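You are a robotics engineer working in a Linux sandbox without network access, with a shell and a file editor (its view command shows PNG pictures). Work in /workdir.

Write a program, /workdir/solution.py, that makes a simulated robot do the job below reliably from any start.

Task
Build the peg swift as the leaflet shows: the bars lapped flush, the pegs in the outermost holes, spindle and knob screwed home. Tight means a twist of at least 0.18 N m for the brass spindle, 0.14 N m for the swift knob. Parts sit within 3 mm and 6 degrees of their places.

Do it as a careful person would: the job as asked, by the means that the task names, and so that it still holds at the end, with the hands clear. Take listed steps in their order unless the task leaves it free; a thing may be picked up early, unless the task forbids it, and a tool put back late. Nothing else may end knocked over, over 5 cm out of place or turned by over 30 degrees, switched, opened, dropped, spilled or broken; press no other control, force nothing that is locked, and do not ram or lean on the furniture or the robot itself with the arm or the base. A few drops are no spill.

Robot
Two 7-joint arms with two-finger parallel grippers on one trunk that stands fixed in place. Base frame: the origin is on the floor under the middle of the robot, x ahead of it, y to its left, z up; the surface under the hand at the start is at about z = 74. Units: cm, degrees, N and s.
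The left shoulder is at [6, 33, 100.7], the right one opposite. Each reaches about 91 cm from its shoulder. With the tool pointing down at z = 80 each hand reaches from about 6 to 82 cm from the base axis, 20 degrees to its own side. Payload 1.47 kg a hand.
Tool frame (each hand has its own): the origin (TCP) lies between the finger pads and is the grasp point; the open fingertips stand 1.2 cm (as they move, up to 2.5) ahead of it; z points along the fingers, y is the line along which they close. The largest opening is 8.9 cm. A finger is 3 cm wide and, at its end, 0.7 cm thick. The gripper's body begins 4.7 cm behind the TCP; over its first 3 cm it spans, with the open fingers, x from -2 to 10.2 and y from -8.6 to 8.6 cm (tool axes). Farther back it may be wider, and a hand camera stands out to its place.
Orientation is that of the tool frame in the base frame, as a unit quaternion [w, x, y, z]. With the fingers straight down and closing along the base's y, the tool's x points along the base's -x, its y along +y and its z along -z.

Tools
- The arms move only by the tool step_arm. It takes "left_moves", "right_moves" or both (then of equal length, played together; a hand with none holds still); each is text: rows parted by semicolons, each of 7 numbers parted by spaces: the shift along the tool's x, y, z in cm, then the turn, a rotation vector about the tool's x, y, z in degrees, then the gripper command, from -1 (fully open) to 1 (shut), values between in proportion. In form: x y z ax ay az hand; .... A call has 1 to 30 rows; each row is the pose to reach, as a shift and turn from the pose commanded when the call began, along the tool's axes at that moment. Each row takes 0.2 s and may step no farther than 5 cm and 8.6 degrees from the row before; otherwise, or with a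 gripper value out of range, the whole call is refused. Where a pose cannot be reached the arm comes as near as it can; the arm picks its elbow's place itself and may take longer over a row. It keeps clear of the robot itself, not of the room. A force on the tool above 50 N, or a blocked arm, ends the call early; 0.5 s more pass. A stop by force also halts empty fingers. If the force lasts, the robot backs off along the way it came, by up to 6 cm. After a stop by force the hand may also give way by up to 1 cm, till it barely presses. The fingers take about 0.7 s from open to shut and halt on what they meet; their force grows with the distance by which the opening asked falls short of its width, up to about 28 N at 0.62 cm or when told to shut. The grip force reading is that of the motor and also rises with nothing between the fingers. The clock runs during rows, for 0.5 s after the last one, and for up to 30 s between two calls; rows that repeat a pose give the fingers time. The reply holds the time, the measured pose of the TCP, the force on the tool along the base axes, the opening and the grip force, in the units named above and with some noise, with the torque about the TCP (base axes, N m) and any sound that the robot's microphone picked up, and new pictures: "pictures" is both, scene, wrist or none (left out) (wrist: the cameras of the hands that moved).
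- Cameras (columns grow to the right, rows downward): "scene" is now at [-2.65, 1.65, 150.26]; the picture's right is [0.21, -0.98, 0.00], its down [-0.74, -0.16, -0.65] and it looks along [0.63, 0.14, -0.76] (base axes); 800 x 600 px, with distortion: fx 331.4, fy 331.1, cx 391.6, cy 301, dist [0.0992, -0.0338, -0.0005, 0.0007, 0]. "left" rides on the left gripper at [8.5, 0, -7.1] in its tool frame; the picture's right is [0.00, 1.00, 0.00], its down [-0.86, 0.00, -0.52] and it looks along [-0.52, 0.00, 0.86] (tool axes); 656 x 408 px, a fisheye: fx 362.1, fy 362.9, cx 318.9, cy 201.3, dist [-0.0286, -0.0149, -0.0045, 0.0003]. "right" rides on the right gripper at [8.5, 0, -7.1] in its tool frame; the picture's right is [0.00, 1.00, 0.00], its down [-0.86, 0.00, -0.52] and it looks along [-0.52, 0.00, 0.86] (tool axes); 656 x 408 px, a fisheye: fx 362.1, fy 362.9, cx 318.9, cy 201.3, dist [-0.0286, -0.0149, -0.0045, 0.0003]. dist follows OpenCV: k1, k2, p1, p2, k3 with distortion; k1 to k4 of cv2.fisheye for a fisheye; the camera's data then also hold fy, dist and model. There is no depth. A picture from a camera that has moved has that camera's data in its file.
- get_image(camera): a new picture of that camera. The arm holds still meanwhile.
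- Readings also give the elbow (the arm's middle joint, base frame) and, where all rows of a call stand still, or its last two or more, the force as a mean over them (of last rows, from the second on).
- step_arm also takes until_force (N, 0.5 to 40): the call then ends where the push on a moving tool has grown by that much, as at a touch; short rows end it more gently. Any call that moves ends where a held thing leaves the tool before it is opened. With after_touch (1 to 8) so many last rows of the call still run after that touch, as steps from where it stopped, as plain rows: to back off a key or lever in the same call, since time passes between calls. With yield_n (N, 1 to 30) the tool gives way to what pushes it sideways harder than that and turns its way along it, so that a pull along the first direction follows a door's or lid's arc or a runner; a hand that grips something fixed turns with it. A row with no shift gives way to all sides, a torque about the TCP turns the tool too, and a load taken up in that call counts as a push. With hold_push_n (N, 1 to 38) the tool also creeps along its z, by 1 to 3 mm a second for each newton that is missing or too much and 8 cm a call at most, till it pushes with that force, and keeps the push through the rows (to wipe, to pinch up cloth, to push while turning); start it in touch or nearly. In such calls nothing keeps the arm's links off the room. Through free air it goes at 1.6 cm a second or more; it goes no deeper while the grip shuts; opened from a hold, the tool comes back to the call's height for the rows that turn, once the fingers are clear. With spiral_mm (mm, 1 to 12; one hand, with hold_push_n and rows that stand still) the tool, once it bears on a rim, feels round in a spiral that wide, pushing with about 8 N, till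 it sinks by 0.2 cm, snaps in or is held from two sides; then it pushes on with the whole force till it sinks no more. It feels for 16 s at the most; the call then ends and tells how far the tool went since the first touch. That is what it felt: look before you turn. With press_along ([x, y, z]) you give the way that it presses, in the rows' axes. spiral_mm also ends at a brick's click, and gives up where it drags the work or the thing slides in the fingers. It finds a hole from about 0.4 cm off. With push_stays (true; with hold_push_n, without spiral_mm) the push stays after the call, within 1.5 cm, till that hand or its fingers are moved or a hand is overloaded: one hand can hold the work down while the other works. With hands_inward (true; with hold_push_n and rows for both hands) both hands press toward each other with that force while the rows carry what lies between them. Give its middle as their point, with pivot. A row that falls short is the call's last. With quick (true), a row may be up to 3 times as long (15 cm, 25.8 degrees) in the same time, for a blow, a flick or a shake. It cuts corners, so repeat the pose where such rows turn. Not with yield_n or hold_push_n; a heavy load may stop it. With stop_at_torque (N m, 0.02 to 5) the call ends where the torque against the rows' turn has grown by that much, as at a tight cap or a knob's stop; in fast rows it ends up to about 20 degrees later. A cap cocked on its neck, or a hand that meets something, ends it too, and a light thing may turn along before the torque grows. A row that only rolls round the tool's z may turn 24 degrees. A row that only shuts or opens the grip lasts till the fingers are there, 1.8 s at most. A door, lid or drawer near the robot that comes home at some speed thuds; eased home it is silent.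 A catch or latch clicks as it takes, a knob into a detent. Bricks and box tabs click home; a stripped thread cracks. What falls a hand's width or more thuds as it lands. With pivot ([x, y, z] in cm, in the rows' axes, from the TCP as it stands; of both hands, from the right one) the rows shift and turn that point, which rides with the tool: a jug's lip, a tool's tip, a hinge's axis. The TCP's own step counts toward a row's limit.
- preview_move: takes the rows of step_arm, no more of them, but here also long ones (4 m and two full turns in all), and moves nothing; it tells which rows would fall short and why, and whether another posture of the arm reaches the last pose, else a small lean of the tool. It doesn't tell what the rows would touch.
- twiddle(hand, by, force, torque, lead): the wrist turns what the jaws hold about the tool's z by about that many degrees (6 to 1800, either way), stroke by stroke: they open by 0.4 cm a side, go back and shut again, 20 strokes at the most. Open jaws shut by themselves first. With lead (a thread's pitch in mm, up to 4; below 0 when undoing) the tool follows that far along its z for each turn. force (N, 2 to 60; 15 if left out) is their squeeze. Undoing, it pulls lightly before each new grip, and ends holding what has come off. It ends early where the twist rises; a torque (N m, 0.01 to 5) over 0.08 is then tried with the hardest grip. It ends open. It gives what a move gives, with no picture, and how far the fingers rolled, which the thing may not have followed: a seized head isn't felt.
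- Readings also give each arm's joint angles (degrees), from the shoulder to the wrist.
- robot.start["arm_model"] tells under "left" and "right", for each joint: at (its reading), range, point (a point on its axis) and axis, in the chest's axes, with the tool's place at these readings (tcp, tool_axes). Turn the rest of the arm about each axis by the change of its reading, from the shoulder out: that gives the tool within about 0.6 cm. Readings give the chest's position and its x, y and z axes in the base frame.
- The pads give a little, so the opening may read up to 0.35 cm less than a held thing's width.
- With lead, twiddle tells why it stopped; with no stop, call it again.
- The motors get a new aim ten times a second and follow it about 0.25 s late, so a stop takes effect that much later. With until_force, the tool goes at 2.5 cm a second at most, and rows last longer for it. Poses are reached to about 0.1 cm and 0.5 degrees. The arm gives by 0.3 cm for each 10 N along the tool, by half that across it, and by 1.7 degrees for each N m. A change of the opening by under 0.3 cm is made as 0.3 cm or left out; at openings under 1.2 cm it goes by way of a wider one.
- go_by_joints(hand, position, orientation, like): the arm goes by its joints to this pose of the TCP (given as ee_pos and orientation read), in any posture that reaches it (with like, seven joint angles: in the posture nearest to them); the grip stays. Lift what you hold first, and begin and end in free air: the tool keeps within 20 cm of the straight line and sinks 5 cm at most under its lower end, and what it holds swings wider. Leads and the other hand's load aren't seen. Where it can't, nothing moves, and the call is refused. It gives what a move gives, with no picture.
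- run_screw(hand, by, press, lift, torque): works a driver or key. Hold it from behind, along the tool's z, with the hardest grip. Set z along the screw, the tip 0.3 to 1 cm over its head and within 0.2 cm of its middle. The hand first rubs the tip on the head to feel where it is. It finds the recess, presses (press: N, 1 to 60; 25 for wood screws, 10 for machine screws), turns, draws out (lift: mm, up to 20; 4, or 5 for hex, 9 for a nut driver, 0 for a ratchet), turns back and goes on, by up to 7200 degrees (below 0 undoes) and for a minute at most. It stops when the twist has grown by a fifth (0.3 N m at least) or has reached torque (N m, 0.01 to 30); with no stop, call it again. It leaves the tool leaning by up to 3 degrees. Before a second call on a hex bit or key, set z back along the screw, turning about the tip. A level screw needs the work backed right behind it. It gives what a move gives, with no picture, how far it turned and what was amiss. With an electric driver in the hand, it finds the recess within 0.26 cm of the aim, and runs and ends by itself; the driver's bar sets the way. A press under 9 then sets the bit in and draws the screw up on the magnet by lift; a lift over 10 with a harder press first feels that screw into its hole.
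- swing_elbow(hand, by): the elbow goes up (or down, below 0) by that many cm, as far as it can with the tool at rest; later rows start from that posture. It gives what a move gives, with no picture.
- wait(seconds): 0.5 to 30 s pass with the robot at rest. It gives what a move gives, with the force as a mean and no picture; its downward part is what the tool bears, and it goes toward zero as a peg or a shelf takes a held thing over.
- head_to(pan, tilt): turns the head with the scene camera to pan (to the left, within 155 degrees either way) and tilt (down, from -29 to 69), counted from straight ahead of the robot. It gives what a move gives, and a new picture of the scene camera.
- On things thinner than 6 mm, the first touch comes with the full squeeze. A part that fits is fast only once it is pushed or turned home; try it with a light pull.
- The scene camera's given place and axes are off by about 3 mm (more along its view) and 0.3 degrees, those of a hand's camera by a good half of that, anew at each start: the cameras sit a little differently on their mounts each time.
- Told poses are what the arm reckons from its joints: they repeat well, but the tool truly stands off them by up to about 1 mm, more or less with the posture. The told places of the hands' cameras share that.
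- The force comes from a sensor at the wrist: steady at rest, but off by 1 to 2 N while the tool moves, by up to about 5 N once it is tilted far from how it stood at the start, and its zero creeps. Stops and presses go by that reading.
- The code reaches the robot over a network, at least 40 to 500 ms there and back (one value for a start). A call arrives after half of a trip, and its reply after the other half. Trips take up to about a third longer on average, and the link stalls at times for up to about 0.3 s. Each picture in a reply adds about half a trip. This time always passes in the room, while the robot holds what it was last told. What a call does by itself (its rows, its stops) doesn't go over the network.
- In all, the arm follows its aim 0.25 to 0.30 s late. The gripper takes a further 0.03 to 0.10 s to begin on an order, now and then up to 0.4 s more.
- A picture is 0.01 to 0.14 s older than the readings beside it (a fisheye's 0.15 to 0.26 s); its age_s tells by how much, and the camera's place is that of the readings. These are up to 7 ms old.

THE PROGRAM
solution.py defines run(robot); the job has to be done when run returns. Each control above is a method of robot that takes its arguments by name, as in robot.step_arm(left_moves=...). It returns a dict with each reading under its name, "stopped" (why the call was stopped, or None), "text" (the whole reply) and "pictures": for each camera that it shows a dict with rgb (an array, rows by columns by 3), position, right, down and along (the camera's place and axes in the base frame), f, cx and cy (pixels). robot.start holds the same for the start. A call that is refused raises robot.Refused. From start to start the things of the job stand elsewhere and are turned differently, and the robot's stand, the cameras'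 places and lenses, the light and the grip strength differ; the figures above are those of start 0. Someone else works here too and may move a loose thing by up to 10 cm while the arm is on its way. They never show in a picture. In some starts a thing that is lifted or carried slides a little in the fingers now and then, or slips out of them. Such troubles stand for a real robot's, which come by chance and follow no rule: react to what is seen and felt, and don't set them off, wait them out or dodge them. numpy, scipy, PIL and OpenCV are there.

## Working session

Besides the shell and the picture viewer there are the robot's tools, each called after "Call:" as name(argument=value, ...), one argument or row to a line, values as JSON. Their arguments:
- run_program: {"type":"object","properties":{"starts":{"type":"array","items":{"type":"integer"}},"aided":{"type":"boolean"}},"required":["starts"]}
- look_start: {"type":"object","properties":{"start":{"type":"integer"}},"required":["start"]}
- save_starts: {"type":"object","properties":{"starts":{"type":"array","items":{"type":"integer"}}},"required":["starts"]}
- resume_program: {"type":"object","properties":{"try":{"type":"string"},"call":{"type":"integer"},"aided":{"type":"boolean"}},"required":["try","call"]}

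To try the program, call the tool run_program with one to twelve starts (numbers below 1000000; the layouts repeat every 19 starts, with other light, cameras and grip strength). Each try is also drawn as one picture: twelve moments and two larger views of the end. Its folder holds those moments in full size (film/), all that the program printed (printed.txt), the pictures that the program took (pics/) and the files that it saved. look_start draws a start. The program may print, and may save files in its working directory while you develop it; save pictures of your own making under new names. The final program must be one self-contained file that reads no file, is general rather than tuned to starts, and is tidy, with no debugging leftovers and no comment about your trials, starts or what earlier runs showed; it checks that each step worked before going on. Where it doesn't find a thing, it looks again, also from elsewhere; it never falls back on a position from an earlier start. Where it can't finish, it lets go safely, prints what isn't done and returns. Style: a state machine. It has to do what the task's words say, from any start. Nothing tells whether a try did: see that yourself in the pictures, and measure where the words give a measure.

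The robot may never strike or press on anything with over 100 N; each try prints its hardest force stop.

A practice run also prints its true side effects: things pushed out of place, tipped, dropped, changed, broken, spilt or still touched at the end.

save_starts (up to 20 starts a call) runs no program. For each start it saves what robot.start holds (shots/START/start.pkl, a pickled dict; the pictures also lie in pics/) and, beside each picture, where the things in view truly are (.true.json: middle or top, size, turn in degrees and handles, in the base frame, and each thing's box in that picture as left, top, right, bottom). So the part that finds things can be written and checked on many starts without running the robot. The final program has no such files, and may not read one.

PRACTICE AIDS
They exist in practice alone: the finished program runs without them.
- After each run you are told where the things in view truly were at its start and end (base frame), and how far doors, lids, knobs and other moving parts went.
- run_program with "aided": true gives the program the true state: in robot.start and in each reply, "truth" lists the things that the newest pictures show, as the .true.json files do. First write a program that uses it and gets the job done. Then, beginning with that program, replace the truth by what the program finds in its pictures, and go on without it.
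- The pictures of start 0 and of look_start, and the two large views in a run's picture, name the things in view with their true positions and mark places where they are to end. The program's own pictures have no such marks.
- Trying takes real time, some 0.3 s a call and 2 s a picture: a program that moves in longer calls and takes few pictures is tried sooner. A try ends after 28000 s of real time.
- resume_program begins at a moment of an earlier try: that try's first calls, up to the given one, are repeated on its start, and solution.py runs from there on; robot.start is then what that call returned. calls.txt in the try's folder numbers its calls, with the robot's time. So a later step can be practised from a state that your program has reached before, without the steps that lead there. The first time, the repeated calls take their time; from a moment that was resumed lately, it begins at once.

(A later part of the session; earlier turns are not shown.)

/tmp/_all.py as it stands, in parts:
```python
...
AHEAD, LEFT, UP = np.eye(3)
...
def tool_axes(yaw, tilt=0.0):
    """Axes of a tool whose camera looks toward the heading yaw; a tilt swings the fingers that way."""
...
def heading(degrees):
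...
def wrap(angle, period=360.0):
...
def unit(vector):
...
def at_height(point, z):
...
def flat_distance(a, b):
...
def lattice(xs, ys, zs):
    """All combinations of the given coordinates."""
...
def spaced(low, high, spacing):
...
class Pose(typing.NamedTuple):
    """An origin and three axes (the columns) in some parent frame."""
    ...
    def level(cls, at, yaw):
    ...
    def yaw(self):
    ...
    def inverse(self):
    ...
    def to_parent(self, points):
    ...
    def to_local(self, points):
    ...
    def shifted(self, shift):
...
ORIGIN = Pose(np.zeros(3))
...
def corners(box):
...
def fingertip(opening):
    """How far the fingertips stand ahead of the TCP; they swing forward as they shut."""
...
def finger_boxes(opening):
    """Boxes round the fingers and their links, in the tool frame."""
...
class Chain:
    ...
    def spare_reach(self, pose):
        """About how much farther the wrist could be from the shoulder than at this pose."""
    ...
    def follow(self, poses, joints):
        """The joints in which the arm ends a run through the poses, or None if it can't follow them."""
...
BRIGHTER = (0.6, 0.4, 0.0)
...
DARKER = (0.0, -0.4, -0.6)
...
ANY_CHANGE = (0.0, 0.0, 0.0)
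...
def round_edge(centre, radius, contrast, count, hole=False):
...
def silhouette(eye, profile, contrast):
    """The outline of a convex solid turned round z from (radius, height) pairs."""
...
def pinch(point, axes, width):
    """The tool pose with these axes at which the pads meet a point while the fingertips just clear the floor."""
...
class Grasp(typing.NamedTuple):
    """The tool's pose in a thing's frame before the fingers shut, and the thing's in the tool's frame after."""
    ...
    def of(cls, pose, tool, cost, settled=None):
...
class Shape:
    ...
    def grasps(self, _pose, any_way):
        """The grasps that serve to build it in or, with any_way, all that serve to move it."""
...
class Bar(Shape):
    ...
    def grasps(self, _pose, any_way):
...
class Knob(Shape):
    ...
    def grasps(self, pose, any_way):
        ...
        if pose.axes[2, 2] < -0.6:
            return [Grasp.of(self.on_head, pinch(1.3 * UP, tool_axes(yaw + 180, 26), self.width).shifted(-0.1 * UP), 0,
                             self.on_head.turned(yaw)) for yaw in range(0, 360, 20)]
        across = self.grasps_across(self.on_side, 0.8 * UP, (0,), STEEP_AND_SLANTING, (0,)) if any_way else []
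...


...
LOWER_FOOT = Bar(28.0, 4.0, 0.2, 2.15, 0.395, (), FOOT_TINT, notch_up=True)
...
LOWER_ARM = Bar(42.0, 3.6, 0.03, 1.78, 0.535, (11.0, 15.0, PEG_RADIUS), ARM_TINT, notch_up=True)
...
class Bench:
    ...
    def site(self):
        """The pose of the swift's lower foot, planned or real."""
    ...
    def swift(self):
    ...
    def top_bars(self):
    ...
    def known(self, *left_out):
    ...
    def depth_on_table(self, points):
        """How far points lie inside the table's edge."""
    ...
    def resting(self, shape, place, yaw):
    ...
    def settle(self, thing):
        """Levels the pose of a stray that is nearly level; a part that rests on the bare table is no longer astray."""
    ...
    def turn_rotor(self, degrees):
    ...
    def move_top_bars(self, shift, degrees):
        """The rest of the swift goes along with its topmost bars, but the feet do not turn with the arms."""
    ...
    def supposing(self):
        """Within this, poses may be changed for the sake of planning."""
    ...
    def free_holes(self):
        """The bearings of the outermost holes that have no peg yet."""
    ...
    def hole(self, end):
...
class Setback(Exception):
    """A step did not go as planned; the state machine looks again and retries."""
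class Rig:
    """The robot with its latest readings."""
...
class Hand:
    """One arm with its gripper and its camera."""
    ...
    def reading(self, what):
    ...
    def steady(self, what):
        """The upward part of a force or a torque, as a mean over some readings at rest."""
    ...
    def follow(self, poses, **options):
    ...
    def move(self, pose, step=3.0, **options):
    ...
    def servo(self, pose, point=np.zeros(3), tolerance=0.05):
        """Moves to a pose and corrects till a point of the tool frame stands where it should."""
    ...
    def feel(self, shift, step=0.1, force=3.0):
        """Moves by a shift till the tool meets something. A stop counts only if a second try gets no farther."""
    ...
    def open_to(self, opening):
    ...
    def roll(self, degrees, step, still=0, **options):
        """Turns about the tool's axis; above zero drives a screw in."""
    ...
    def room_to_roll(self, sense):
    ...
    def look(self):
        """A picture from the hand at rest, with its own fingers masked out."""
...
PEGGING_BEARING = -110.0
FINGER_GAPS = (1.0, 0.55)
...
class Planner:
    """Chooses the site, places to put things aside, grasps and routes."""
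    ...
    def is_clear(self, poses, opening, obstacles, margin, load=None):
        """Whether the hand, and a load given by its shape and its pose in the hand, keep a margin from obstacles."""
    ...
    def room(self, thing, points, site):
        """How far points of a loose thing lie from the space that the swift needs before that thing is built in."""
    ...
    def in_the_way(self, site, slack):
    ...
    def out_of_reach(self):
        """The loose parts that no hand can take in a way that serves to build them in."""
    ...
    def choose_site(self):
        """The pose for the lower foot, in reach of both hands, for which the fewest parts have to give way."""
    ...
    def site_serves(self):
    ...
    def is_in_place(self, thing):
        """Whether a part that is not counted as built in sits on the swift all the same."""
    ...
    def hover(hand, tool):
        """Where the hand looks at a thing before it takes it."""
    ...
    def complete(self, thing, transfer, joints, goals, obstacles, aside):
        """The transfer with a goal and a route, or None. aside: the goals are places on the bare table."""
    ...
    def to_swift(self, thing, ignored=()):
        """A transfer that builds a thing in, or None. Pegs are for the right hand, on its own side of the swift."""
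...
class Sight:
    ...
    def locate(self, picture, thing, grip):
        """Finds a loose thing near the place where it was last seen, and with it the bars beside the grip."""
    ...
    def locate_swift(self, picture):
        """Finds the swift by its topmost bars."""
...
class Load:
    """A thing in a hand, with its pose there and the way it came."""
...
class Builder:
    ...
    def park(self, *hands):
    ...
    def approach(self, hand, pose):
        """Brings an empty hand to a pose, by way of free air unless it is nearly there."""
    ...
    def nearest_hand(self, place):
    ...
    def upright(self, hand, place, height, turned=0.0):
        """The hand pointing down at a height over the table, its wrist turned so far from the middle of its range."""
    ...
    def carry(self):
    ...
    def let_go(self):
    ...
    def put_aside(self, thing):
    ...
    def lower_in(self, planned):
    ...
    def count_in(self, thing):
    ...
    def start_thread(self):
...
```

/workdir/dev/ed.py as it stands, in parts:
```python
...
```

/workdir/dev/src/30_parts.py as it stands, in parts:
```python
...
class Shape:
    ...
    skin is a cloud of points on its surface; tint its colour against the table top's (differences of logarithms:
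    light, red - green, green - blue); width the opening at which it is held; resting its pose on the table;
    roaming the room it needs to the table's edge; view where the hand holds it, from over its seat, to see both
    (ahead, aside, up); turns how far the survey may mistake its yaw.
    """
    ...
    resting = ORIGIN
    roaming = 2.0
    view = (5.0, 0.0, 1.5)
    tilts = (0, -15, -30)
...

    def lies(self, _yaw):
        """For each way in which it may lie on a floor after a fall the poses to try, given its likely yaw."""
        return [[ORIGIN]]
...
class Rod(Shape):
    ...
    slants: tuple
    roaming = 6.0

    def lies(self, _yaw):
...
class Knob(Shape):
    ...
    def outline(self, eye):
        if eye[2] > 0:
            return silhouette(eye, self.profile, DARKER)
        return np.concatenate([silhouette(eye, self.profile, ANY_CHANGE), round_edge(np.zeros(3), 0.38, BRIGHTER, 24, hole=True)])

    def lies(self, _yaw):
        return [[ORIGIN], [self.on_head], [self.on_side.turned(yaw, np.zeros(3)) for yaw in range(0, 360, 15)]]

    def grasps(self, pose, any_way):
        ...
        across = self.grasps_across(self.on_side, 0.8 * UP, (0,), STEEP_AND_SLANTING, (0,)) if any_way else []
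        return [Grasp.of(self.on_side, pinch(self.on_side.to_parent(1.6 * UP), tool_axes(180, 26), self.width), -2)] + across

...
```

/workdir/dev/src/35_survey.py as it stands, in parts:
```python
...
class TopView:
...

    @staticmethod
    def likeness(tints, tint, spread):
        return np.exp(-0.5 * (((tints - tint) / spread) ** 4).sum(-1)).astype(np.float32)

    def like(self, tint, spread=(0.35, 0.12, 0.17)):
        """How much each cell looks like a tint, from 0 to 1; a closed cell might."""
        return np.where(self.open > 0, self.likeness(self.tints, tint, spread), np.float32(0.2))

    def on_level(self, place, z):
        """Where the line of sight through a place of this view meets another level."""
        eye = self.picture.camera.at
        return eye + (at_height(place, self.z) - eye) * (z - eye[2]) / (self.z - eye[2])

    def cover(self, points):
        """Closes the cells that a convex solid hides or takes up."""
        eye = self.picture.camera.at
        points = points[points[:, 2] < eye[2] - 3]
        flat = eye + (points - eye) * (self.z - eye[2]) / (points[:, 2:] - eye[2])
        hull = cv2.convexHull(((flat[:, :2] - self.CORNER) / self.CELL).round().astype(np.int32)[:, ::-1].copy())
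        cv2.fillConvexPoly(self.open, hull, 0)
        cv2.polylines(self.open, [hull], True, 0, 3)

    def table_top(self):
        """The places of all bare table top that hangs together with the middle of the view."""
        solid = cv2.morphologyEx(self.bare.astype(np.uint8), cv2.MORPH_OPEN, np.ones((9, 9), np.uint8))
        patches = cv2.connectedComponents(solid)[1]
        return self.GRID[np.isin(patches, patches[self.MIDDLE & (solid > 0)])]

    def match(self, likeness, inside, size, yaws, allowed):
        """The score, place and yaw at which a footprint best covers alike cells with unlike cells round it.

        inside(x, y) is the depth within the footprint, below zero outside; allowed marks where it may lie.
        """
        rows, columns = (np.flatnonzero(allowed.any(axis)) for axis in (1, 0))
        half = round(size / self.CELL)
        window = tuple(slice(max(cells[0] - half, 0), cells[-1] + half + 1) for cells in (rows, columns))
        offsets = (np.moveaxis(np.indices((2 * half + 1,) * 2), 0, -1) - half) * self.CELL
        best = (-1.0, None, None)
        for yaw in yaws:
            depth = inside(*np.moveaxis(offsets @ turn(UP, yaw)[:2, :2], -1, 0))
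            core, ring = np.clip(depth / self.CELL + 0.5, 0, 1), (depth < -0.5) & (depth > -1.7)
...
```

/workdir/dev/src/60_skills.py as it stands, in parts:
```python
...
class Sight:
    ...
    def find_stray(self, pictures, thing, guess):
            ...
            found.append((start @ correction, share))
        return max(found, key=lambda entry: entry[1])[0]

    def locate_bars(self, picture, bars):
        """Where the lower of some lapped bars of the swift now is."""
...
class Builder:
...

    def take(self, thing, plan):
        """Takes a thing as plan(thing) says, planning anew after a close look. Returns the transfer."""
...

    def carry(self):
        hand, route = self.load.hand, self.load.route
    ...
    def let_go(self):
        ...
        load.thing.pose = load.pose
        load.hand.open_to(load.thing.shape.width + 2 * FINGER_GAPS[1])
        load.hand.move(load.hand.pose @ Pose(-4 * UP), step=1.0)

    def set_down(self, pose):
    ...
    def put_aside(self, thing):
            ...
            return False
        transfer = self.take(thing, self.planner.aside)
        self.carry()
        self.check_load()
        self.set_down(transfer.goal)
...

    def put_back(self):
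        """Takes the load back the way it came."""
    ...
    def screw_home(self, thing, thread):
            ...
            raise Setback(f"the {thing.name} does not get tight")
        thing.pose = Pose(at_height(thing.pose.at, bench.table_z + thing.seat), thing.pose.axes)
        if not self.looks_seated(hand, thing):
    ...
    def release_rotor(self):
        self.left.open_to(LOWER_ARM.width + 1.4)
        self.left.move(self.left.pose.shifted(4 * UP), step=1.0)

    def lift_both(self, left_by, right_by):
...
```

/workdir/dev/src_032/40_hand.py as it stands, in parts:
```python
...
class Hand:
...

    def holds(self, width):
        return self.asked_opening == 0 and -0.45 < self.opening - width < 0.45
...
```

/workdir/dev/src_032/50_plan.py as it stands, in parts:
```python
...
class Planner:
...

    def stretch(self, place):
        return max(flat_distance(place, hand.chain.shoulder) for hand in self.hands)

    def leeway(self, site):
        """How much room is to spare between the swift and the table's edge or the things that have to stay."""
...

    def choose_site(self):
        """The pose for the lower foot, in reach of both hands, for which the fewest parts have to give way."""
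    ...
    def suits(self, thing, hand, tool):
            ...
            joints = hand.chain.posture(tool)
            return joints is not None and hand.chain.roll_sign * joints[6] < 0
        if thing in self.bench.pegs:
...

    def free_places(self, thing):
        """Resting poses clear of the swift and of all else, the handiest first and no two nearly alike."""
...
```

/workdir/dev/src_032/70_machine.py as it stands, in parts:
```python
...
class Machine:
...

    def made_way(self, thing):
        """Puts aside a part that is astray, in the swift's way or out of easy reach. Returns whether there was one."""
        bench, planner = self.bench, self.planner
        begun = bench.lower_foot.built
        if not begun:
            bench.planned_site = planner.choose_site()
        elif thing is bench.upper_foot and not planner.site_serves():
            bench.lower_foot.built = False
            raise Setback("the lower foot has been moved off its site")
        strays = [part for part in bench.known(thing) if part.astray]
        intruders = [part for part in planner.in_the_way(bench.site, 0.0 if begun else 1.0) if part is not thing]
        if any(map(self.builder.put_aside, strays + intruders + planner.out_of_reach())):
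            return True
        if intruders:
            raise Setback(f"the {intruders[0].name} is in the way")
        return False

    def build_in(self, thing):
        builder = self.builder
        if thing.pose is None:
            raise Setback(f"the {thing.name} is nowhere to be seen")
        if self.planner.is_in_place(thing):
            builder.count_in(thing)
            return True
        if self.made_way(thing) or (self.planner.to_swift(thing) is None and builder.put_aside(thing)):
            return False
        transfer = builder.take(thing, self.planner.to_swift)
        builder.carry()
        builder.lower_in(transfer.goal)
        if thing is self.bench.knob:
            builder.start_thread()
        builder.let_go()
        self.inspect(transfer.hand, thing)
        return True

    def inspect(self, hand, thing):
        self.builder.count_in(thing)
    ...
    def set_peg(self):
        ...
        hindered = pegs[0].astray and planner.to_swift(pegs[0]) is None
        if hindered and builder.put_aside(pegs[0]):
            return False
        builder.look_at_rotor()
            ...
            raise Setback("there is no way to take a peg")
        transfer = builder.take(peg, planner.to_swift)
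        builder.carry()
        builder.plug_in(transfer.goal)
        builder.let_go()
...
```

View /tmp/a.png

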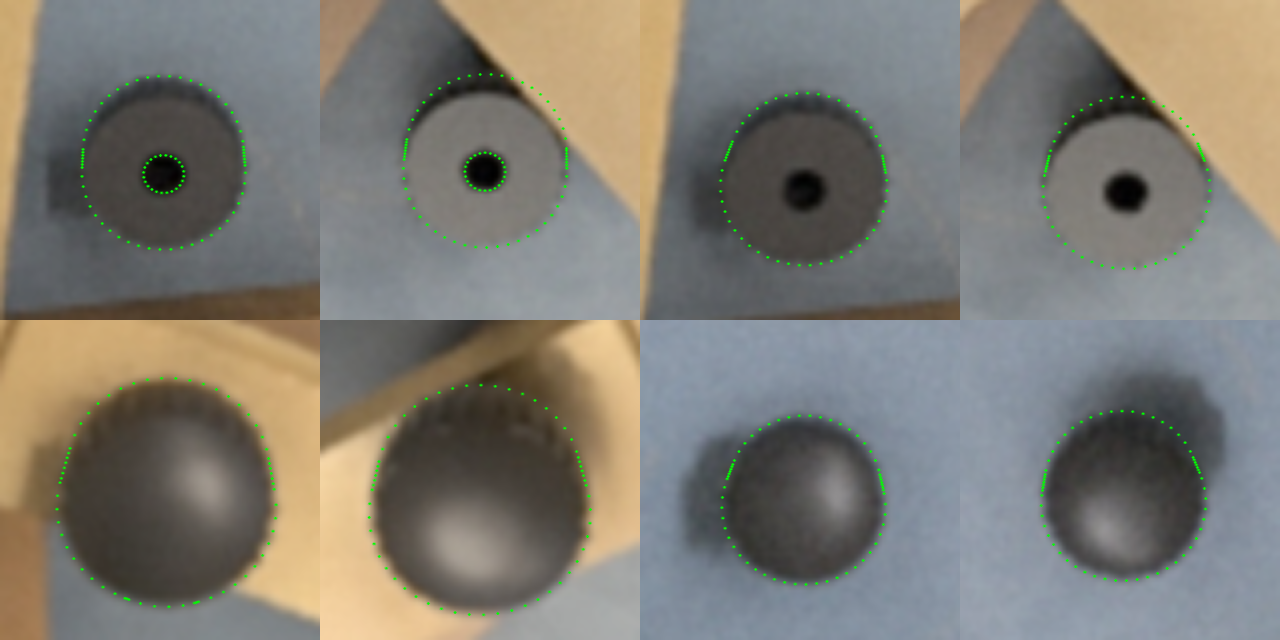

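```bash
cd /workdir; cat > /tmp/e2.py <<'E'
exec(open('/workdir/dev/ed.py').read())
sub('30','''        if eye[2] > 0:
            return silhouette(eye, self.profile, DARKER)
        return np.concatenate([silhouette(eye, self.profile, ANY_CHANGE), round_edge(np.zeros(3), 0.38, BRIGHTER, 24, hole=True)])''','''        if unit(eye)[2] > -0.5:
            return silhouette(eye, self.profile, DARKER)
        return np.concatenate([round_edge(ORIGIN.at, 1.52, ANY_CHANGE, 46), round_edge(ORIGIN.at, 0.38, BRIGHTER, 36, hole=True)])''')
sub('30','return [[ORIGIN], [self.on_head], [','return [[self.on_head], [ORIGIN], [')
sub('30','''        """For each way in which it may lie on a floor after a fall the poses to try, given its likely yaw."""''','''        """The ways in which it may lie after a fall, the most telling outline first, each as some poses to try."""''')
sub('60','''        return max(found, key=lambda entry: entry[1])[0]

    def locate_bars''','''        return max(found, key=lambda entry: min(entry[1], 0.7))[0]

    def locate_bars''')
# ---- planner
sub('50','''    def stretch(self, place):''','''    def can_take(self, thing, *ignored):
        return any(self.takes(thing, self.bench.obstacles(thing, *ignored), True, self.hands))

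    def crowding(self, thing):
        """The loose parts that keep the hands from a thing."""
        if self.can_take(thing):
            return []
        return [part for part in self.bench.parts
                if part.pose and not part.built and part is not thing and self.can_take(thing, part)]

    def stretch(self, place):''')
between_('50','    def free_places(self, thing):',None,'''    # -- making room

    def free_places(self, thing, rest):
        """Resting poses clear of the swift and of all else, the handiest first and no two nearly alike."""
        bench, shape, options = self.bench, thing.shape, []
        others = spatial.KDTree(bench.obstacles(thing)[:, :2])
        places = lattice(np.arange(42, 82, 2.0), np.arange(-58, 66, 2.0), (bench.table_z,))
        stretch = np.min([flat_distance(places, hand.chain.shoulder) for hand in self.hands], 0)
        for turned in (0,) if shape.is_round(rest) else range(-165, 181, 15):
            pose = rest.turned(thing.pose.yaw + turned, ORIGIN.at)
            points = places[:, None] + pose.to_parent(shape.skin[::len(shape.skin) // 200 * 10 + 3])
            gaps = others.query(points[..., :2], distance_upper_bound=8)[0].min(1).clip(max=7)
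            free = (gaps > 3.5) & (bench.depth_on_table(points).min(1) > (2 if rest is ORIGIN else 6)) & (self.room(thing, points, bench.site) > 2.5)
            costs = flat_distance(places, thing.pose.at) + abs(turned) / 8 + 3 * (stretch - 60).clip(0) - 2 * gaps
            options += [(cost, pose.shifted(place)) for cost, place in zip(costs[free], places[free])]
        offered = []
        for _, pose in sorted(options, key=lambda option: option[0]):
            if all(flat_distance(pose.at, other.at) + abs(wrap(pose.yaw - other.yaw)) / 4 > 7 for other in offered):
                offered.append(pose)
                yield pose

    def is_handy(self, thing, pose):
        """Whether a thing could be built in from a pose once the site is cleared or, if it is upset, be righted."""
        bench = self.bench
        ignored = self.in_the_way(bench.site, 1.0) + [bar for bar in bench.feet[:1] if not bar.built]
        with bench.supposing():
            thing.pose = pose
            if thing.shape.is_upset(pose):
                return any(self.takes(thing, bench.obstacles(thing), False, self.hands))
            return self.to_swift(thing, ignored=ignored) is not None

    def aside(self, thing):
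        """A transfer to a free place that is handy, or None."""
        obstacles = self.bench.obstacles(thing)
        takes = list(itertools.islice(self.takes(thing, obstacles, True, self.hands), 8))
        for rest in thing.shape.rests if takes else ():
            for pose in itertools.islice(self.free_places(thing, rest), 40):
                handy = all(self.is_handy(thing, pose.turned(turned).shifted(0.7 * AHEAD)) for turned in (-5, 5))
                goals = [pose.turned(yaw) for yaw in range(0, 360, 30)] if thing.shape.is_round(rest) else [pose]
                for transfer, joints in takes if handy else ():
                    transfer = self.complete(thing, transfer, joints, goals, obstacles, aside=True)
                    if transfer:
                        return transfer
        return None

    def drag(self, shift, degrees, bar):
        """A transfer that shifts and turns a topmost bar of the swift, or None."""
        bench = self.bench
        shares = spaced(0, 1, 1 / max(np.linalg.norm(shift) / 0.6, abs(degrees) / 3))[1:]
        for transfer, joints in itertools.islice(self.takes(bar, bench.obstacles(bar), True, self.hands), 10):
            tool = bar.pose @ transfer.grasp.tool
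            route = [tool.turned(share * degrees, bench.site.at).shifted(share * shift) for share in shares]
            if (abs(tool.axes[2, 1]) < 0.05 and self.is_clear(route, transfer.opening, bench.obstacles(*bench.swift), 0.3)
                    and transfer.hand.chain.follow(route, joints) is not None):
                return dataclasses.replace(transfer, route=route)
        return None

    def best_drag(self, thing):
        """The least shift and turn of the swift after which a thing can be taken, if possible on a site that serves.

        Returns None where the swift is best left as it is.
        """
        bench = self.bench
        if self.can_take(thing) and self.site_serves() or not self.can_take(thing, *bench.swift):
            return None
        loose, options = bench.known(*bench.swift), []
        others = spatial.KDTree(bench.obstacles(*bench.swift))

        def gap_after(shift, degrees):
            with bench.supposing():
                bench.move_top_bars(shift, degrees)
                return others.query(bench.obstacles(*loose), distance_upper_bound=3)[0].min()

        for shift, degrees in itertools.product(lattice(*[np.arange(-15, 16, 2.5)] * 2, (0,)), (0, -20, 20, -40, 40)):
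            with bench.supposing():
                bench.move_top_bars(shift, degrees)
                if self.room_on_table(bench.site) > 0:
                    options.append((np.linalg.norm(shift) + abs(degrees) / 10 + 20 * (not self.site_serves()), shift, degrees))
        least, tried = min(gap_after(ORIGIN.at, 0), 1.2) - 0.15, 0
        for _, shift, degrees in sorted(options, key=lambda option: option[0]):
            if not (shift.any() or degrees):
                if self.can_take(thing):
                    break
            elif (tried < 60 and gap_after(shift, degrees) > 2
                  and all(gap_after(share * shift, share * degrees) > least for share in np.linspace(0, 1, 14)[1:-1] ** 1.5)):
                tried += 1
                with bench.supposing():
                    bench.move_top_bars(0.9 * shift, degrees)
                    frees = self.can_take(thing)
                if frees and self.drag(shift, degrees, bench.top_bars[-1]):
                    return shift, degrees
        return None
''')
between_('50','    def leeway(self, site):','    def choose_site(self):','''    def room_on_table(self, site):
        ends = np.concatenate([site.turned(quarter).to_parent(corners(LOWER_FOOT.box)) for quarter in (0, 90)])
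        return self.bench.depth_on_table(ends).min()

    def leeway(self, site):
        """How much room is to spare between the swift and the table's edge or the things that have to stay."""
        staying = [thing for thing in self.bench.known(*self.bench.parts) if not (thing.built or thing.astray)]
        return min([self.room_on_table(site) - 1.5] + [self.room(thing, thing.points, site) - 1 for thing in staying])

''')
sub('30','''    def lies(self, _yaw):
        """The ways''','''    def is_round(self, rest):
        """Whether its yaw makes no difference when it rests so."""
        return rest is ORIGIN and not isinstance(self, Bar)

    def is_upset(self, pose):
        return abs(pose.axes[2, 2] - self.resting.axes[2, 2]) > 0.5

    def lies(self, _yaw):
        """The ways''')
sub('30','''    roaming = 2.0\n''','')
sub('30','''    roaming = 6.0\n''','')
sub('30','''resting its pose on the table;
    roaming the room it needs to the table's edge; view where the hand holds it, from over its seat, to see both
    (ahead, aside, up); turns how far the survey may mistake its yaw.''','''resting its pose on the table;
    view where the hand holds it, from over its seat, to see both (ahead, aside, up); turns how far the survey may
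    mistake its yaw.''')
# ---- builder
between_('60','    def take(self, thing, plan):','    def carry(self):','''    def grip(self, thing, plan):
        """Grips a thing as plan(thing) says, planning anew after a close look. Returns the transfer."""
        hand = None
        for close_look in (True, False):
            transfer = plan(thing)
            if transfer is None:
                raise Setback(f"there is no way to take the {thing.name}")
            if hand not in (None, transfer.hand):
                self.park(hand)
            hand, tool = transfer.hand, thing.pose @ transfer.grasp.tool
            hand.open_to(transfer.opening)
            self.approach(hand, self.planner.hover(hand, tool))
            if close_look and thing.built:
                self.sight.locate_swift(hand.look())
            elif close_look:
                self.sight.locate(hand.look(), thing, tool.at)
        hand.servo(tool.shifted(2.5 * UP))
        if hand.feel(-2.5 * UP, 0.3, force=4.0):
            raise Setback(f"the fingers met something at the {thing.name}")
        hand.servo(tool, tolerance=0.08)
        hand.open_to(0)
        if not hand.holds(thing.shape.width):
            raise Setback(f"the fingers missed the {thing.name}")
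        return transfer

    def take(self, thing, plan):
        """Grips a loose thing and carries it to where the hand looks at its goal. Returns the transfer."""
        transfer = self.grip(thing, plan)
        hand, tool = transfer.hand, thing.pose @ transfer.grasp.tool
        held = transfer.grasp.held.shifted(hand.pose.to_local(tool.at) * (1, 0, 1))
        self.load = Load(hand, thing, held, [hand.pose] + transfer.route)
        self.carry()
        return transfer

''')
sub('60','''        transfer = self.take(thing, self.planner.aside)
        self.carry()
''','''        transfer = self.take(thing, self.planner.aside)
''')
sub('60','''        load.hand.open_to(load.thing.shape.width + 2 * FINGER_GAPS[1])
        load.hand.move(load.hand.pose @ Pose(-4 * UP), step=1.0)
''','''        load.hand.release(load.thing.shape.width + 2 * FINGER_GAPS[1])
''')
sub('60','''        self.left.open_to(LOWER_ARM.width + 1.4)
        self.left.move(self.left.pose.shifted(4 * UP), step=1.0)
''','''        self.left.release(LOWER_ARM.width + 1.4)
''')
sub('40','''    def holds(self, width):''','''    def release(self, opening):
        self.open_to(opening)
        self.move(self.pose @ Pose(-4 * UP), step=1.0)

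    def holds(self, width):''')
sub('60','''    def put_back(self):''','''    def drag_swift(self, thing):
        """Drags the swift off a thing that it hems in, or back to a site that serves. Returns whether it did."""
        motion = self.planner.best_drag(thing) if self.bench.swift else None
        if motion is None:
            return False
        transfer = self.grip(self.bench.top_bars[-1], functools.partial(self.planner.drag, *motion))
        transfer.hand.follow(transfer.route)
        self.bench.move_top_bars(*motion)
        transfer.hand.release(transfer.opening)
        self.sight.locate_swift(transfer.hand.look())
        return True

    def put_back(self):''')
between_('60','''    @staticmethod
    def nip_up(''','''        thing.pose = Pose(at_height(thing.pose.at, bench.table_z + thing.seat)''','''    @staticmethod
    def nip_up(hand, zero, thread):
        """Turns on in small steps, pressing the swift to the table. Returns the highest twist, as a mean of two."""
        twists, lowest = [0.0], hand.pose.at[2] - 0.4
        for step in range(20):
            hand.roll(2.5, 2.5, still=3, hold_push_n=thread.push)
            twists.append(hand.reading("moment")[2] - zero)
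            twist, growing = np.mean(sorted(twists)[-2:]), max(twists) in twists[-3:]
            if (twist > thread.twist + (0.11 if growing else 0.05) or (step > 4 and twist < 0.08)
                    or hand.room_to_roll(1) < -10 or hand.pose.at[2] < lowest):
                break
        return twist

    def stroke(self, hand, zero, thread):
        """Turns what the hand grips as far as the wrist allows. Returns the twist if it rose, else zero."""
        for _ in range(3):
            if hand.room_to_roll(1) > 20:
                stopped = hand.roll(min(hand.room_to_roll(1), 135), 4.5, hold_push_n=5, stop_at_torque=0.1)
                if stopped or hand.reading("moment")[2] - zero > 0.12:
                    return self.nip_up(hand, zero, thread)
        return 0.0

    def screw_home(self, thing, thread):
        """Screws a part down, stroke by stroke, till it takes more than the needed twist.

        Too hard a push makes the fingers slip and too light a one the swift, so each further try pushes otherwise.
        """
        bench = self.bench
        hand, opening = self.nearest_hand(bench.site.at), thing.shape.width + 1.6
        hand.open_to(opening)
        self.approach(hand, self.upright(hand, bench.site.at, thread.grip_height + 4, 145))
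        zero, tries = hand.steady("moment"), 0
        for _ in range(12):
            self.sight.locate_swift(hand.look())
            hand.servo(Pose(at_height(bench.site.at, bench.table_z + thread.grip_height), tool_axes(hand.pose.yaw)), tolerance=0.08)
            hand.open_to(0)
            if not hand.holds(thing.shape.width):
                thing.built, thing.astray = False, True
                raise Setback(f"the fingers missed the {thing.name}")
            twist = self.stroke(hand, zero, thread._replace(push=thread.push + (0, 0, -3, 3)[tries % 4]))
            hand.release(opening)
            if twist > thread.twist + max(0.05 - 0.01 * tries, 0.02):
                break
            tries += twist > 0.1
            hand.roll(-hand.room_to_roll(-1), 20)
        else:
            raise Setback(f"the {thing.name} does not get tight")
''')
# ---- machine
between_('70','    def made_way(self, thing):','    def inspect(self','''    def made_way(self, thing):
        """Moves a part that is astray, in the way or out of easy reach, or else the swift. Returns whether it did."""
        builder, bench, planner = self.builder, self.bench, self.planner
        if not bench.swift:
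            bench.planned_site = planner.choose_site()
        elif thing is bench.upper_foot and not planner.site_serves():
            bench.lower_foot.built = False
            raise Setback("the lower foot has been moved off its site")
        strays = [part for part in bench.known(thing) if part.astray]
        intruders = [part for part in planner.in_the_way(bench.site, 0.0 if bench.swift else 1.0) if part is not thing]
        if (any(map(builder.put_aside, strays + intruders + planner.out_of_reach() + planner.crowding(thing)))
                or any(map(builder.drag_swift, intruders + [thing]))):
            return True
        if intruders:
            raise Setback(f"the {intruders[0].name} is in the way")
        return False

    def build_in(self, thing):
        builder = self.builder
        if thing.pose is None:
            raise Setback(f"the {thing.name} is nowhere to be seen")
        if self.planner.is_in_place(thing):
            builder.count_in(thing)
            return True
        if self.made_way(thing) or (self.planner.to_swift(thing) is None and builder.put_aside(thing)):
            return False
        transfer = builder.take(thing, self.planner.to_swift)
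        builder.lower_in(transfer.goal)
        if thing is self.bench.knob:
            builder.start_thread()
        builder.let_go()
        self.inspect(transfer.hand, thing)
        return True

''')
sub('70','''        if hindered and builder.put_aside(pegs[0]):
            return False''','''        if (hindered and builder.put_aside(pegs[0])) or builder.drag_swift(pegs[0]):
            return False''')
sub('70','''        transfer = builder.take(peg, planner.to_swift)
        builder.carry()
''','''        transfer = builder.take(peg, planner.to_swift)
''')
sub('50','''            return joints is not None and hand.chain.roll_sign * joints[6] < 0''','''            return tool.axes[2, 2] < -0.99 and joints is not None and hand.chain.roll_sign * joints[6] < 0''')
E
python /tmp/e2.py && cat > dev/t_drag.py <<'E'
exec(open('/workdir/dev/t_plan.py').read().split("if __name__")[0])
def from_run(r,n,i):
    b=bench_of(run_(r)['states'][n][1]); rig=Rig(types.SimpleNamespace(start=startof(i))); return b,Planner(b,[Hand(rig,'left'),Hand(rig,'right')])
def recover(b,P,th,verbose=True):
    log=[]
    for k in range(8):
        t0=time.time()
        def aside(x):
            t=P.aside(x)
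            if t: log.append('ASIDE %s up%.0f %.0fs'%(desc(x,t),t.goal.axes[2,2],time.time()-t0)); x.pose=t.goal; b.settle(x)
            return t is not None
        def drag():
            m=P.best_drag(th)
            if m: b.move_top_bars(*m); log.append('DRAG %s %d serves %s %.0fs'%(m[0][:2],m[1],P.site_serves(),time.time()-t0))
            return m is not None
        if th in b.pegs:
            hind=P.to_swift(th) is None
            if hind and aside(th) or drag(): continue
            if hind: b.turn_rotor(-30); log.append('SPIN'); continue
            b.turn_rotor(-min((h-PEGGING_BEARING+30)%360-30 for h in b.free_holes()))
            t=P.to_swift(th)
            if not t: continue
        else:
            if any(map(aside,P.out_of_reach()+P.crowding(th))) or drag(): continue
            t=P.to_swift(th)
            if t is None and aside(th): continue
        log.append('OK '+desc(th,t) if t else 'FAIL %.0fs'%(time.time()-t0)); break
    else: log.append('FAIL loop')
    if verbose: print('\n'.join(log))
    return log
if __name__=='__main__':
    for r,i,name in (('032_start13',13,'washer'),('032_start15',15,'knob')):
        b,P=from_run(r,max(run_(r)['states']),i); th=getattr(b,name)
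        if name=='knob': th.pose=Pose(np.array([50.41,1.25,b.table_z]))@Knob.on_head
        recover(b,P,th)
E
python dev/t_drag.py
```

```text
DRAG [2.5 2.5] 0 serves True 2s
OK washer:l y140 t0 o2.0>(61,2) y140 n9
DRAG [2.5 5. ] 0 serves False 3s
DRAG [ 2.5 -5. ] 0 serves True 1s
DRAG [0.  2.5] 0 serves False 3s
DRAG [ 0.  -2.5] 0 serves True 1s
DRAG [0.  2.5] 0 serves False 3s
DRAG [ 0.  -2.5] 0 serves True 1s
DRAG [0.  2.5] 0 serves False 3s
DRAG [ 0.  -2.5] 0 serves True 1s
FAIL loop
```

```bash
cd /workdir; cat > /tmp/t.py <<'E'
exec(open('/workdir/dev/t_drag.py').read().split("if __name__=='__main__':\n    for r")[0])
r,i='032_start15',15
b,P=from_run(r,max(run_(r)['states']),i); th=b.knob
th.pose=Pose(np.array([50.41,1.25,b.table_z]))@Knob.on_head
print(b.site.at)
b.move_top_bars(np.array([2.5,5,0]),0)
ob=b.obstacles(th)
takes=list(itertools.islice(P.takes(th,ob,True,P.hands),8))
for t,j in takes: g=th.pose@t.grasp.tool; print(t.hand.name,g.at,g.yaw,g.axes[:,2],j, t.grasp.held.at)
for k,pose in enumerate(itertools.islice(P.free_places(th,Knob.on_side),40)):
    t,j=takes[0]; pl=pose@t.grasp.held.inverse()
    print(pose.at,round(pose.yaw),P.is_handy(th,pose),pl.at,pl.axes[:,2],'%.1f'%t.hand.chain.spare_reach(pl),P.is_clear([pl],4.2,ob,.1), '%.2f'%(pl.to_parent(np.concatenate([corners(x) for x in finger_boxes(4.2)[:2]]))[:,2].min()-b.table_z))
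    if k>12: break
E
python /tmp/t.py
```

```text
[56.79  6.11 73.96]
right [49.93  1.43 77.07] -19.999999999999986 [ 0.41 -0.15 -0.9 ] [ 55.1   29.61 -12.82 117.03 -38.71  27.8  -81.91] [-0.04 -0.    1.09]
left [49.89  1.25 77.07] -1.4210854715202004e-14 [ 0.44 -0.   -0.9 ] [ 50.82  25.39 -15.24 126.46 -48.4   12.32 -95.85] [-0.04 -0.    1.09]
right [49.89  1.25 77.07] -1.4210854715202004e-14 [ 0.44 -0.   -0.9 ] [ 53.32  27.47 -14.96 123.14 -44.18  14.24 -97.35] [-0.04 -0.    1.09]
left [49.93  1.43 77.07] -19.999999999999986 [ 0.41 -0.15 -0.9 ] [  49.31   25.21  -17.23  131.39  -37.41   -0.99 -127.34] [-0.04 -0.    1.09]
right [49.93  1.43 77.07] -19.999999999999986 [ 0.41 -0.15 -0.9 ] [ 55.1   29.61 -12.82 117.03 -38.71  27.8  -81.91] [-0.04 -0.    1.09]
left [49.89  1.25 77.07] -1.4210854715202004e-14 [ 0.44 -0.   -0.9 ] [ 50.82  25.39 -15.24 126.46 -48.4   12.32 -95.85] [-0.04 -0.    1.09]
right [49.89  1.25 77.07] -1.4210854715202004e-14 [ 0.44 -0.   -0.9 ] [ 53.32  27.47 -14.96 123.14 -44.18  14.24 -97.35] [-0.04 -0.    1.09]
left [49.93  1.43 77.07] -19.999999999999986 [ 0.41 -0.15 -0.9 ] [  49.31   25.21  -17.23  131.39  -37.41   -0.99 -127.34] [-0.04 -0.    1.09]
[47.   36.   75.57] 0 False [46.04 36.   76.08] [ 0.9  -0.   -0.44] -0.5 False -0.35
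[ 65.   -16.    75.57] 0 False [ 64.04 -16.    76.08] [ 0.9  -0.   -0.44] 25.4 False -0.35
[55.   38.   75.57] 0 False [54.04 38.   76.08] [ 0.9  -0.   -0.44] -5.0 False -0.35
[47.13 36.5  75.57] -30 True [46.3  36.98 76.08] [ 0.78 -0.45 -0.44] -12.5 False -0.35
[47.13 35.5  75.57] 30 True [46.3  35.02 76.08] [ 0.78  0.45 -0.44] 7.2 False -0.35
[51.03 38.26 75.57] -15 False [50.1  38.51 76.08] [ 0.87 -0.23 -0.44] -9.2 False -0.35
[51.03 37.74 75.57] 15 True [50.1  37.49 76.08] [ 0.87  0.23 -0.44] 0.9 False -0.35
[ 47.   -38.    75.57] 0 False [ 46.04 -38.    76.08] [ 0.9  -0.   -0.44] 42.8 False -0.35
[ 65.03 -19.74  75.57] -15 False [ 64.1  -19.49  76.08] [ 0.87 -0.23 -0.44] 25.7 False -0.35
[ 65.03 -20.26  75.57] 15 False [ 64.1  -20.51  76.08] [ 0.87  0.23 -0.44] 25.3 False -0.35
[ 55.   -38.    75.57] 0 True [ 54.04 -38.    76.08] [ 0.9  -0.   -0.44] 35.5 False -0.35
[59.03 38.26 75.57] -15 False [58.1  38.51 76.08] [ 0.87 -0.23 -0.44] -11.9 False -0.35
[ 65.13 -15.5   75.57] -30 False [ 64.3  -15.02  76.08] [ 0.78 -0.45 -0.44] 20.8 False -0.35
[59.03 37.74 75.57] 15 False [58.1  37.49 76.08] [ 0.87  0.23 -0.44] -2.5 False -0.35
```

```bash
cd /workdir; cat > /tmp/e3.py <<'E'
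exec(open('/workdir/dev/ed.py').read())
sub('30','''            return [Grasp.of(self.on_head, pinch(1.3 * UP, tool_axes(yaw + 180, 26), self.width).shifted(-0.1 * UP), 0,
                             self.on_head.turned(yaw)) for yaw in range(0, 360, 20)]''','''            tool = pinch(1.3 * UP + 0.4 * AHEAD, tool_axes(180, 26), self.width)
            return [Grasp.of(self.on_head, tool.turned(yaw, ORIGIN.at), 0, self.on_head.turned(yaw)) for yaw in range(0, 360, 20)]''')
sub('50','''                with bench.supposing():
                    bench.move_top_bars(0.9 * shift, degrees)
                    frees = self.can_take(thing)
                if frees and self.drag(shift, degrees, bench.top_bars[-1]):''','''                if (all(frees(shift + 0.7 * heading(way), degrees) for way in (0, 120, 240))
                        and self.drag(shift, degrees, bench.top_bars[-1])):''')
sub('50','''        for shift, degrees in itertools.product(lattice(*[''','''        def frees(shift, degrees):
            with bench.supposing():
                bench.move_top_bars(shift, degrees)
                return self.can_take(thing)

        for shift, degrees in itertools.product(lattice(*[''')
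E
python /tmp/e3.py; python - <<'E'
exec(open('/workdir/dev/env.py').read())
k=Knob(); tips=np.concatenate([corners(x) for x in finger_boxes(3.1)[:2]])
for lie,goal in ((k.on_head,k.on_side),(k.on_side,ORIGIN)):
    g=k.grasps(lie,False)[0]
    print([(p@g.held.inverse()).to_parent(tips)[:,2].min() for p in (lie,goal)], 'tip',fingertip(3.1), g.held.to_parent(np.array([[0,0,0],[0,0,.9],[0,0,1.32]]))[:,::2].tolist())
E
python dev/t_drag.py
```

```text
[np.float64(0.2780814426605458), np.float64(0.006296185821784928)] tip 2.4552726787943424 [[-0.35649207619628187, 1.358060871914225], [0.038041955913887926, 2.166975513583475], [0.2221578375653005, 2.5444690130291256]]
[np.float64(0.27808144266054624), np.float64(-0.29969419761429084)] tip 2.4552726787943424 [[-1.246868034299736, 2.393131290613434], [-0.4379533926304857, 1.9985972585032643], [-0.06045989318483547, 1.8144813768518517]]
DRAG [2.5 2.5] 0 serves True 2s
OK washer:l y140 t0 o2.0>(61,2) y140 n9
DRAG [2.5 5. ] 0 serves False 3s
FAIL 9s
```

```bash
cd /workdir; cat > /tmp/e3.py <<'E'
exec(open('/workdir/dev/ed.py').read())
sub('30','1.3 * UP + 0.4 * AHEAD','1.3 * UP + 0.5 * AHEAD')
sub('30','self.on_side.to_parent(1.6 * UP)','self.on_side.to_parent(2.0 * UP)')
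E
python /tmp/e3.py; python dev/t_drag.py
cat > dev/t_stray.py <<'E'
"""random strays near the swift, planner only"""
exec(open('/workdir/dev/t_drag.py').read().split("if __name__=='__main__':\n    for r")[0])
R=[(d.split('/')[-2],int(d.split('/')[-2].split('start')[1])) for d in sorted(glob.glob('/workdir/runs/029*/dev.pkl')+glob.glob('/workdir/runs/032*/dev.pkl'))]
rng=np.random.default_rng(int(sys.argv[1])); N=int(sys.argv[2]); kinds=sys.argv[3].split(',')
for k in range(N):
    kind=kinds[k%len(kinds)]; st={'washer':'WASHER','spindle':'SPINDLE','knob':'KNOB','head':'KNOB','side':'KNOB','peg':'PEGS'}[kind]
    while True:
        r,i=R[rng.integers(len(R))]; ns=[n for n,(s,_) in run_(r)['states'].items() if s==st]
        if ns: break
    n=ns[rng.integers(min(4,len(ns))) if kind=='peg' else 0]; b,P=from_run(r,n,i); _RUNS[r]['pics']=None
    th={'washer':b.washer,'spindle':b.spindle,'peg':[p for p in b.pegs if not p.built][0]}.get(kind,b.knob)
    lie={'head':Knob.on_head,'side':Knob.on_side}.get(kind,th.shape.resting); tree=spatial.KDTree(b.obstacles(th)); old=th.pose.at
    while True:
        c=b.hole(PEGGING_BEARING) if kind=='peg' else b.site.at
        c=c+(old-c)*rng.random()**3+rng.normal(0,6,3)
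        th.pose=Pose.level(at_height(c,b.table_z),rng.uniform(0,360))@lie
        if tree.query(th.points)[0].min()>.55 and tree.query(th.points.mean(0))[0]>1.6 and b.depth_on_table(th.points).min()>0: break
    th.astray=True; b.settle(th); at=th.pose.at; t0=time.time(); d=flat_distance(at,b.site.at); y=th.pose.yaw
    pickle.dump((r,n,i,kind,tuple(th.pose)),open('/tmp/stray_%s_%d.pkl'%(sys.argv[1],k),'wb'))
    log=recover(b,P,th,False)
    print(k,kind,r,at[:2].round(),'r%.0f'%d,' '.join(l.split()[0] for l in log),'%.0fs'%(time.time()-t0),flush=True)
E
(timeout 560 python dev/t_stray.py 1 30 washer,spindle,knob > /tmp/s1.txt 2>&1 &); timeout 540 python dev/t_stray.py 2 30 head,side,peg > /tmp/s2.txt 2>&1; cat /tmp/s1.txt /tmp/s2.txt
```

```text
DRAG [2.5 2.5] 0 serves True 2s
OK washer:l y140 t0 o2.0>(61,2) y140 n9
DRAG [2.5 5. ] 0 serves False 3s
ASIDE knob:r y-20 t26 o2.0>(59,-38) y-165 n36 up0 8s
DRAG [-2.5  0. ] 0 serves True 0s
ASIDE knob:r y-165 t26 o2.0>(60,-38) y-135 n18 up1 0s
OK knob:r y165 t0 o2.0>(57,11) y-120 n24
0 washer 029_start7 [ 61. -15.] r23 OK 0s
1 spindle 032_start1 [ 54. -21.] r26 ASIDE OK 1s
2 knob 032_start15 [ 65. -13.] r21 OK 0s
3 washer 032_start1 [42. -2.] r15 OK 0s
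4 spindle 029_start5 [ 57. -16.] r11 ASIDE OK 1s
5 knob 032_start12 [64. 25.] r32 OK 0s
6 washer 032_start1 [41.  4.] r14 OK 0s
7 spindle 032_start10 [65. -8.] r14 ASIDE OK 2s
8 knob 032_start1 [64.  7.] r9 FAIL 4s
9 washer 029_start6 [73.  2.] r12 OK 0s
10 spindle 032_start10 [52. 21.] r18 OK 0s
11 knob 029_start6 [ 67. -20.] r21 OK 0s
12 washer 029_start2 [ 44. -13.] r20 OK 0s
13 spindle 032_start1 [ 47. -38.] r43 OK 0s
14 knob 032_start9 [51. -1.] r14 DRAG ASIDE OK 3s
15 washer 029_start5 [70. -9.] r11 OK 0s
16 spindle 029_start7 [ 53. -10.] r17 ASIDE OK 1s
17 knob 029_start7 [53. 14.] r8 DRAG ASIDE OK 3s
18 washer 032_start15 [ 66. -12.] r20 OK 0s
19 spindle 032_start15 [61. -6.] r14 ASIDE OK 2s
20 knob 029_start4 [ 51. -21.] r26 DRAG ASIDE OK 3s
21 washer 032_start12 [54.  3.] r8 OK 0s
22 spindle 029_start6 [58.  9.] r9 OK 0s
23 knob 032_start12 [59.  4.] r10 DRAG OK 5s
24 washer 032_start1 [45. -1.] r12 OK 0s
25 spindle 032_start12 [66. -1.] r14 ASIDE OK 1s
26 knob 029_start2 [ 58. -14.] r16 DRAG ASIDE OK 2s
27 washer 032_start9 [ 52. -15.] r27 OK 0s
28 spindle 032_start12 [ 44. -21.] r18 OK 0s
29 knob 032_start9 [47.  5.] r12 ASIDE OK 1s
0 head 032_start15 [ 70. -16.] r26 FAIL 4s
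1 side 029_start5 [ 49. -19.] r18 DRAG ASIDE ASIDE OK 5s
2 peg 029_start7 [ 60. -14.] r20 ASIDE OK 1s
3 head 029_start7 [61. -7.] r16 FAIL 4s
4 side 032_start9 [63. 18.] r9 FAIL 1s
5 peg 029_start4 [ 45. -19.] r26 DRAG ASIDE OK 2s
6 head 032_start9 [50.  1.] r13 DRAG ASIDE ASIDE OK 6s
7 side 029_start4 [ 45. -20.] r27 ASIDE OK 1s
8 peg 029_start4 [53. -6.] r11 DRAG SPIN DRAG ASIDE OK 9s
9 head 032_start1 [56. 30.] r25 ASIDE ASIDE OK 5s
10 side 032_start1 [49. 22.] r18 ASIDE ASIDE OK 5s
11 peg 032_start1 [ 53. -22.] r27 OK 0s
12 head 032_start12 [66. -3.] r12 DRAG FAIL 5s
13 side 032_start12 [58.  5.] r11 DRAG ASIDE ASIDE OK 5s
14 peg 029_start2 [41. -8.] r19 DRAG ASIDE OK 2s
15 head 032_start9 [45. 19.] r13 DRAG FAIL 5s
16 side 032_start9 [60.  6.] r8 DRAG ASIDE DRAG ASIDE ASIDE OK 10s
17 peg 029_start2 [ 47. -24.] r28 ASIDE OK 1s
18 head 029_start4 [55. -5.] r9 DRAG ASIDE ASIDE OK 8s
19 side 029_start4 [60. -9.] r12 DRAG ASIDE ASIDE OK 6s
20 peg 032_start1 [65. -5.] r13 DRAG SPIN DRAG SPIN DRAG SPIN DRAG SPIN FAIL 42s
21 head 029_start5 [ 67. -11.] r9 DRAG FAIL 5s
22 side 029_start5 [ 54. -13.] r10 DRAG ASIDE OK 2s
23 peg 032_start9 [ 48. -13.] r26 DRAG ASIDE ASIDE OK 3s
24 head 029_start6 [ 58. -14.] r15 DRAG FAIL 6s
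25 side 029_start2 [61. -6.] r9 DRAG ASIDE ASIDE OK 7s
26 peg 029_start2 [ 49. -22.] r26 DRAG ASIDE ASIDE OK 4s
27 head 032_start15 [ 77. -20.] r33 ASIDE ASIDE OK 5s
28 side 029_start2 [48. 12.] r13 DRAG ASIDE ASIDE OK 6s
29 peg 032_start9 [ 52. -32.] r45 ASIDE OK 1s
```

```bash
cd /workdir; cat > dev/t_case.py <<'E'
exec(open('/workdir/dev/t_drag.py').read().split("if __name__=='__main__':\n    for r")[0])
def case(c):
    r,n,i,kind,po=pickle.load(open('/tmp/stray_%s.pkl'%c,'rb')); b,P=from_run(r,n,i)
    th={'washer':b.washer,'spindle':b.spindle,'peg':[p for p in b.pegs if not p.built][0]}.get(kind,b.knob); th.pose=Pose(*po); th.astray=True; b.settle(th)
    return b,P,th
if __name__=='__main__':
  ims=[]
  for c in sys.argv[1:]:
    b,P,th=case(c); im=np.full((290,600,3),255,np.uint8); f=plot(im,b,(170,170,170)); cv2.circle(im,tuple(f(th.pose.at).astype(int).tolist()),3,(255,0,0),-1)
    im[::2,::2][np.abs(b.depth_on_table(np.stack(np.meshgrid(112-np.arange(0,290,2)/3.6,90-np.arange(0,600,2)/3.6,indexing='ij'),-1)))<.3]=0
    print('--',c); recover(b,P,th); plot(im,b,(0,0,255)); ims.append(im[:,150:550])
    ob=b.obstacles(th)
    print([(t.hand.name[0],round(wrap((th.pose@t.grasp.tool).yaw)),round(tilt(th.pose@t.grasp.tool)),j[4:].round().tolist()) for t,j in itertools.islice(P.takes(th,ob,True,P.hands),4)])
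  mont(ims,3,'/tmp/a.png',sys.argv[1:])
E
python dev/t_case.py 1_8 2_4 2_20 2_0 2_3 2_12 2_15 2_21 2_24
```

```text
-- 1_8
FAIL 4s
[]
-- 2_4
FAIL 1s
[]
-- 2_20
DRAG [0.  7.5] -20 serves True 4s
SPIN
DRAG [0. 0.] 40 serves True 2s
SPIN
DRAG [0. 0.] 20 serves True 1s
SPIN
DRAG [0. 0.] 40 serves True 2s
SPIN
FAIL loop
[]
-- 2_0
FAIL 5s
[('r', 105, 26, [22.0, 62.0, 70.0]), ('r', 125, 26, [17.0, 80.0, 57.0]), ('r', 105, 26, [22.0, 62.0, 70.0]), ('r', 125, 26, [17.0, 80.0, 57.0])]
-- 2_3
FAIL 4s
[('r', 118, 26, [24.0, 57.0, 63.0]), ('r', 118, 26, [24.0, 57.0, 63.0])]
-- 2_12
DRAG [-2.5  0. ] 0 serves True 1s
FAIL 4s
[('l', -111, 26, [21.0, 61.0, 80.0]), ('l', -111, 26, [21.0, 61.0, 80.0])]
-- 2_15
DRAG [0. 0.] 20 serves True 0s
FAIL 4s
[('l', -64, 26, [74.0, 19.0, 63.0]), ('l', -64, 26, [74.0, 19.0, 63.0])]
-- 2_21
DRAG [-2.5  2.5] 20 serves True 1s
FAIL 4s
[('r', 135, 26, [16.0, 82.0, 53.0]), ('r', 135, 26, [16.0, 82.0, 53.0])]
-- 2_24
DRAG [2.5 2.5] 20 serves True 1s
FAIL 4s
[('r', -19, 26, [-48.0, 15.0, -92.0]), ('r', 41, 26, [45.0, 2.0, 115.0]), ('r', 1, 26, [-43.0, 1.0, -118.0]), ('l', 21, 26, [-24.0, 45.0, -93.0])]
```

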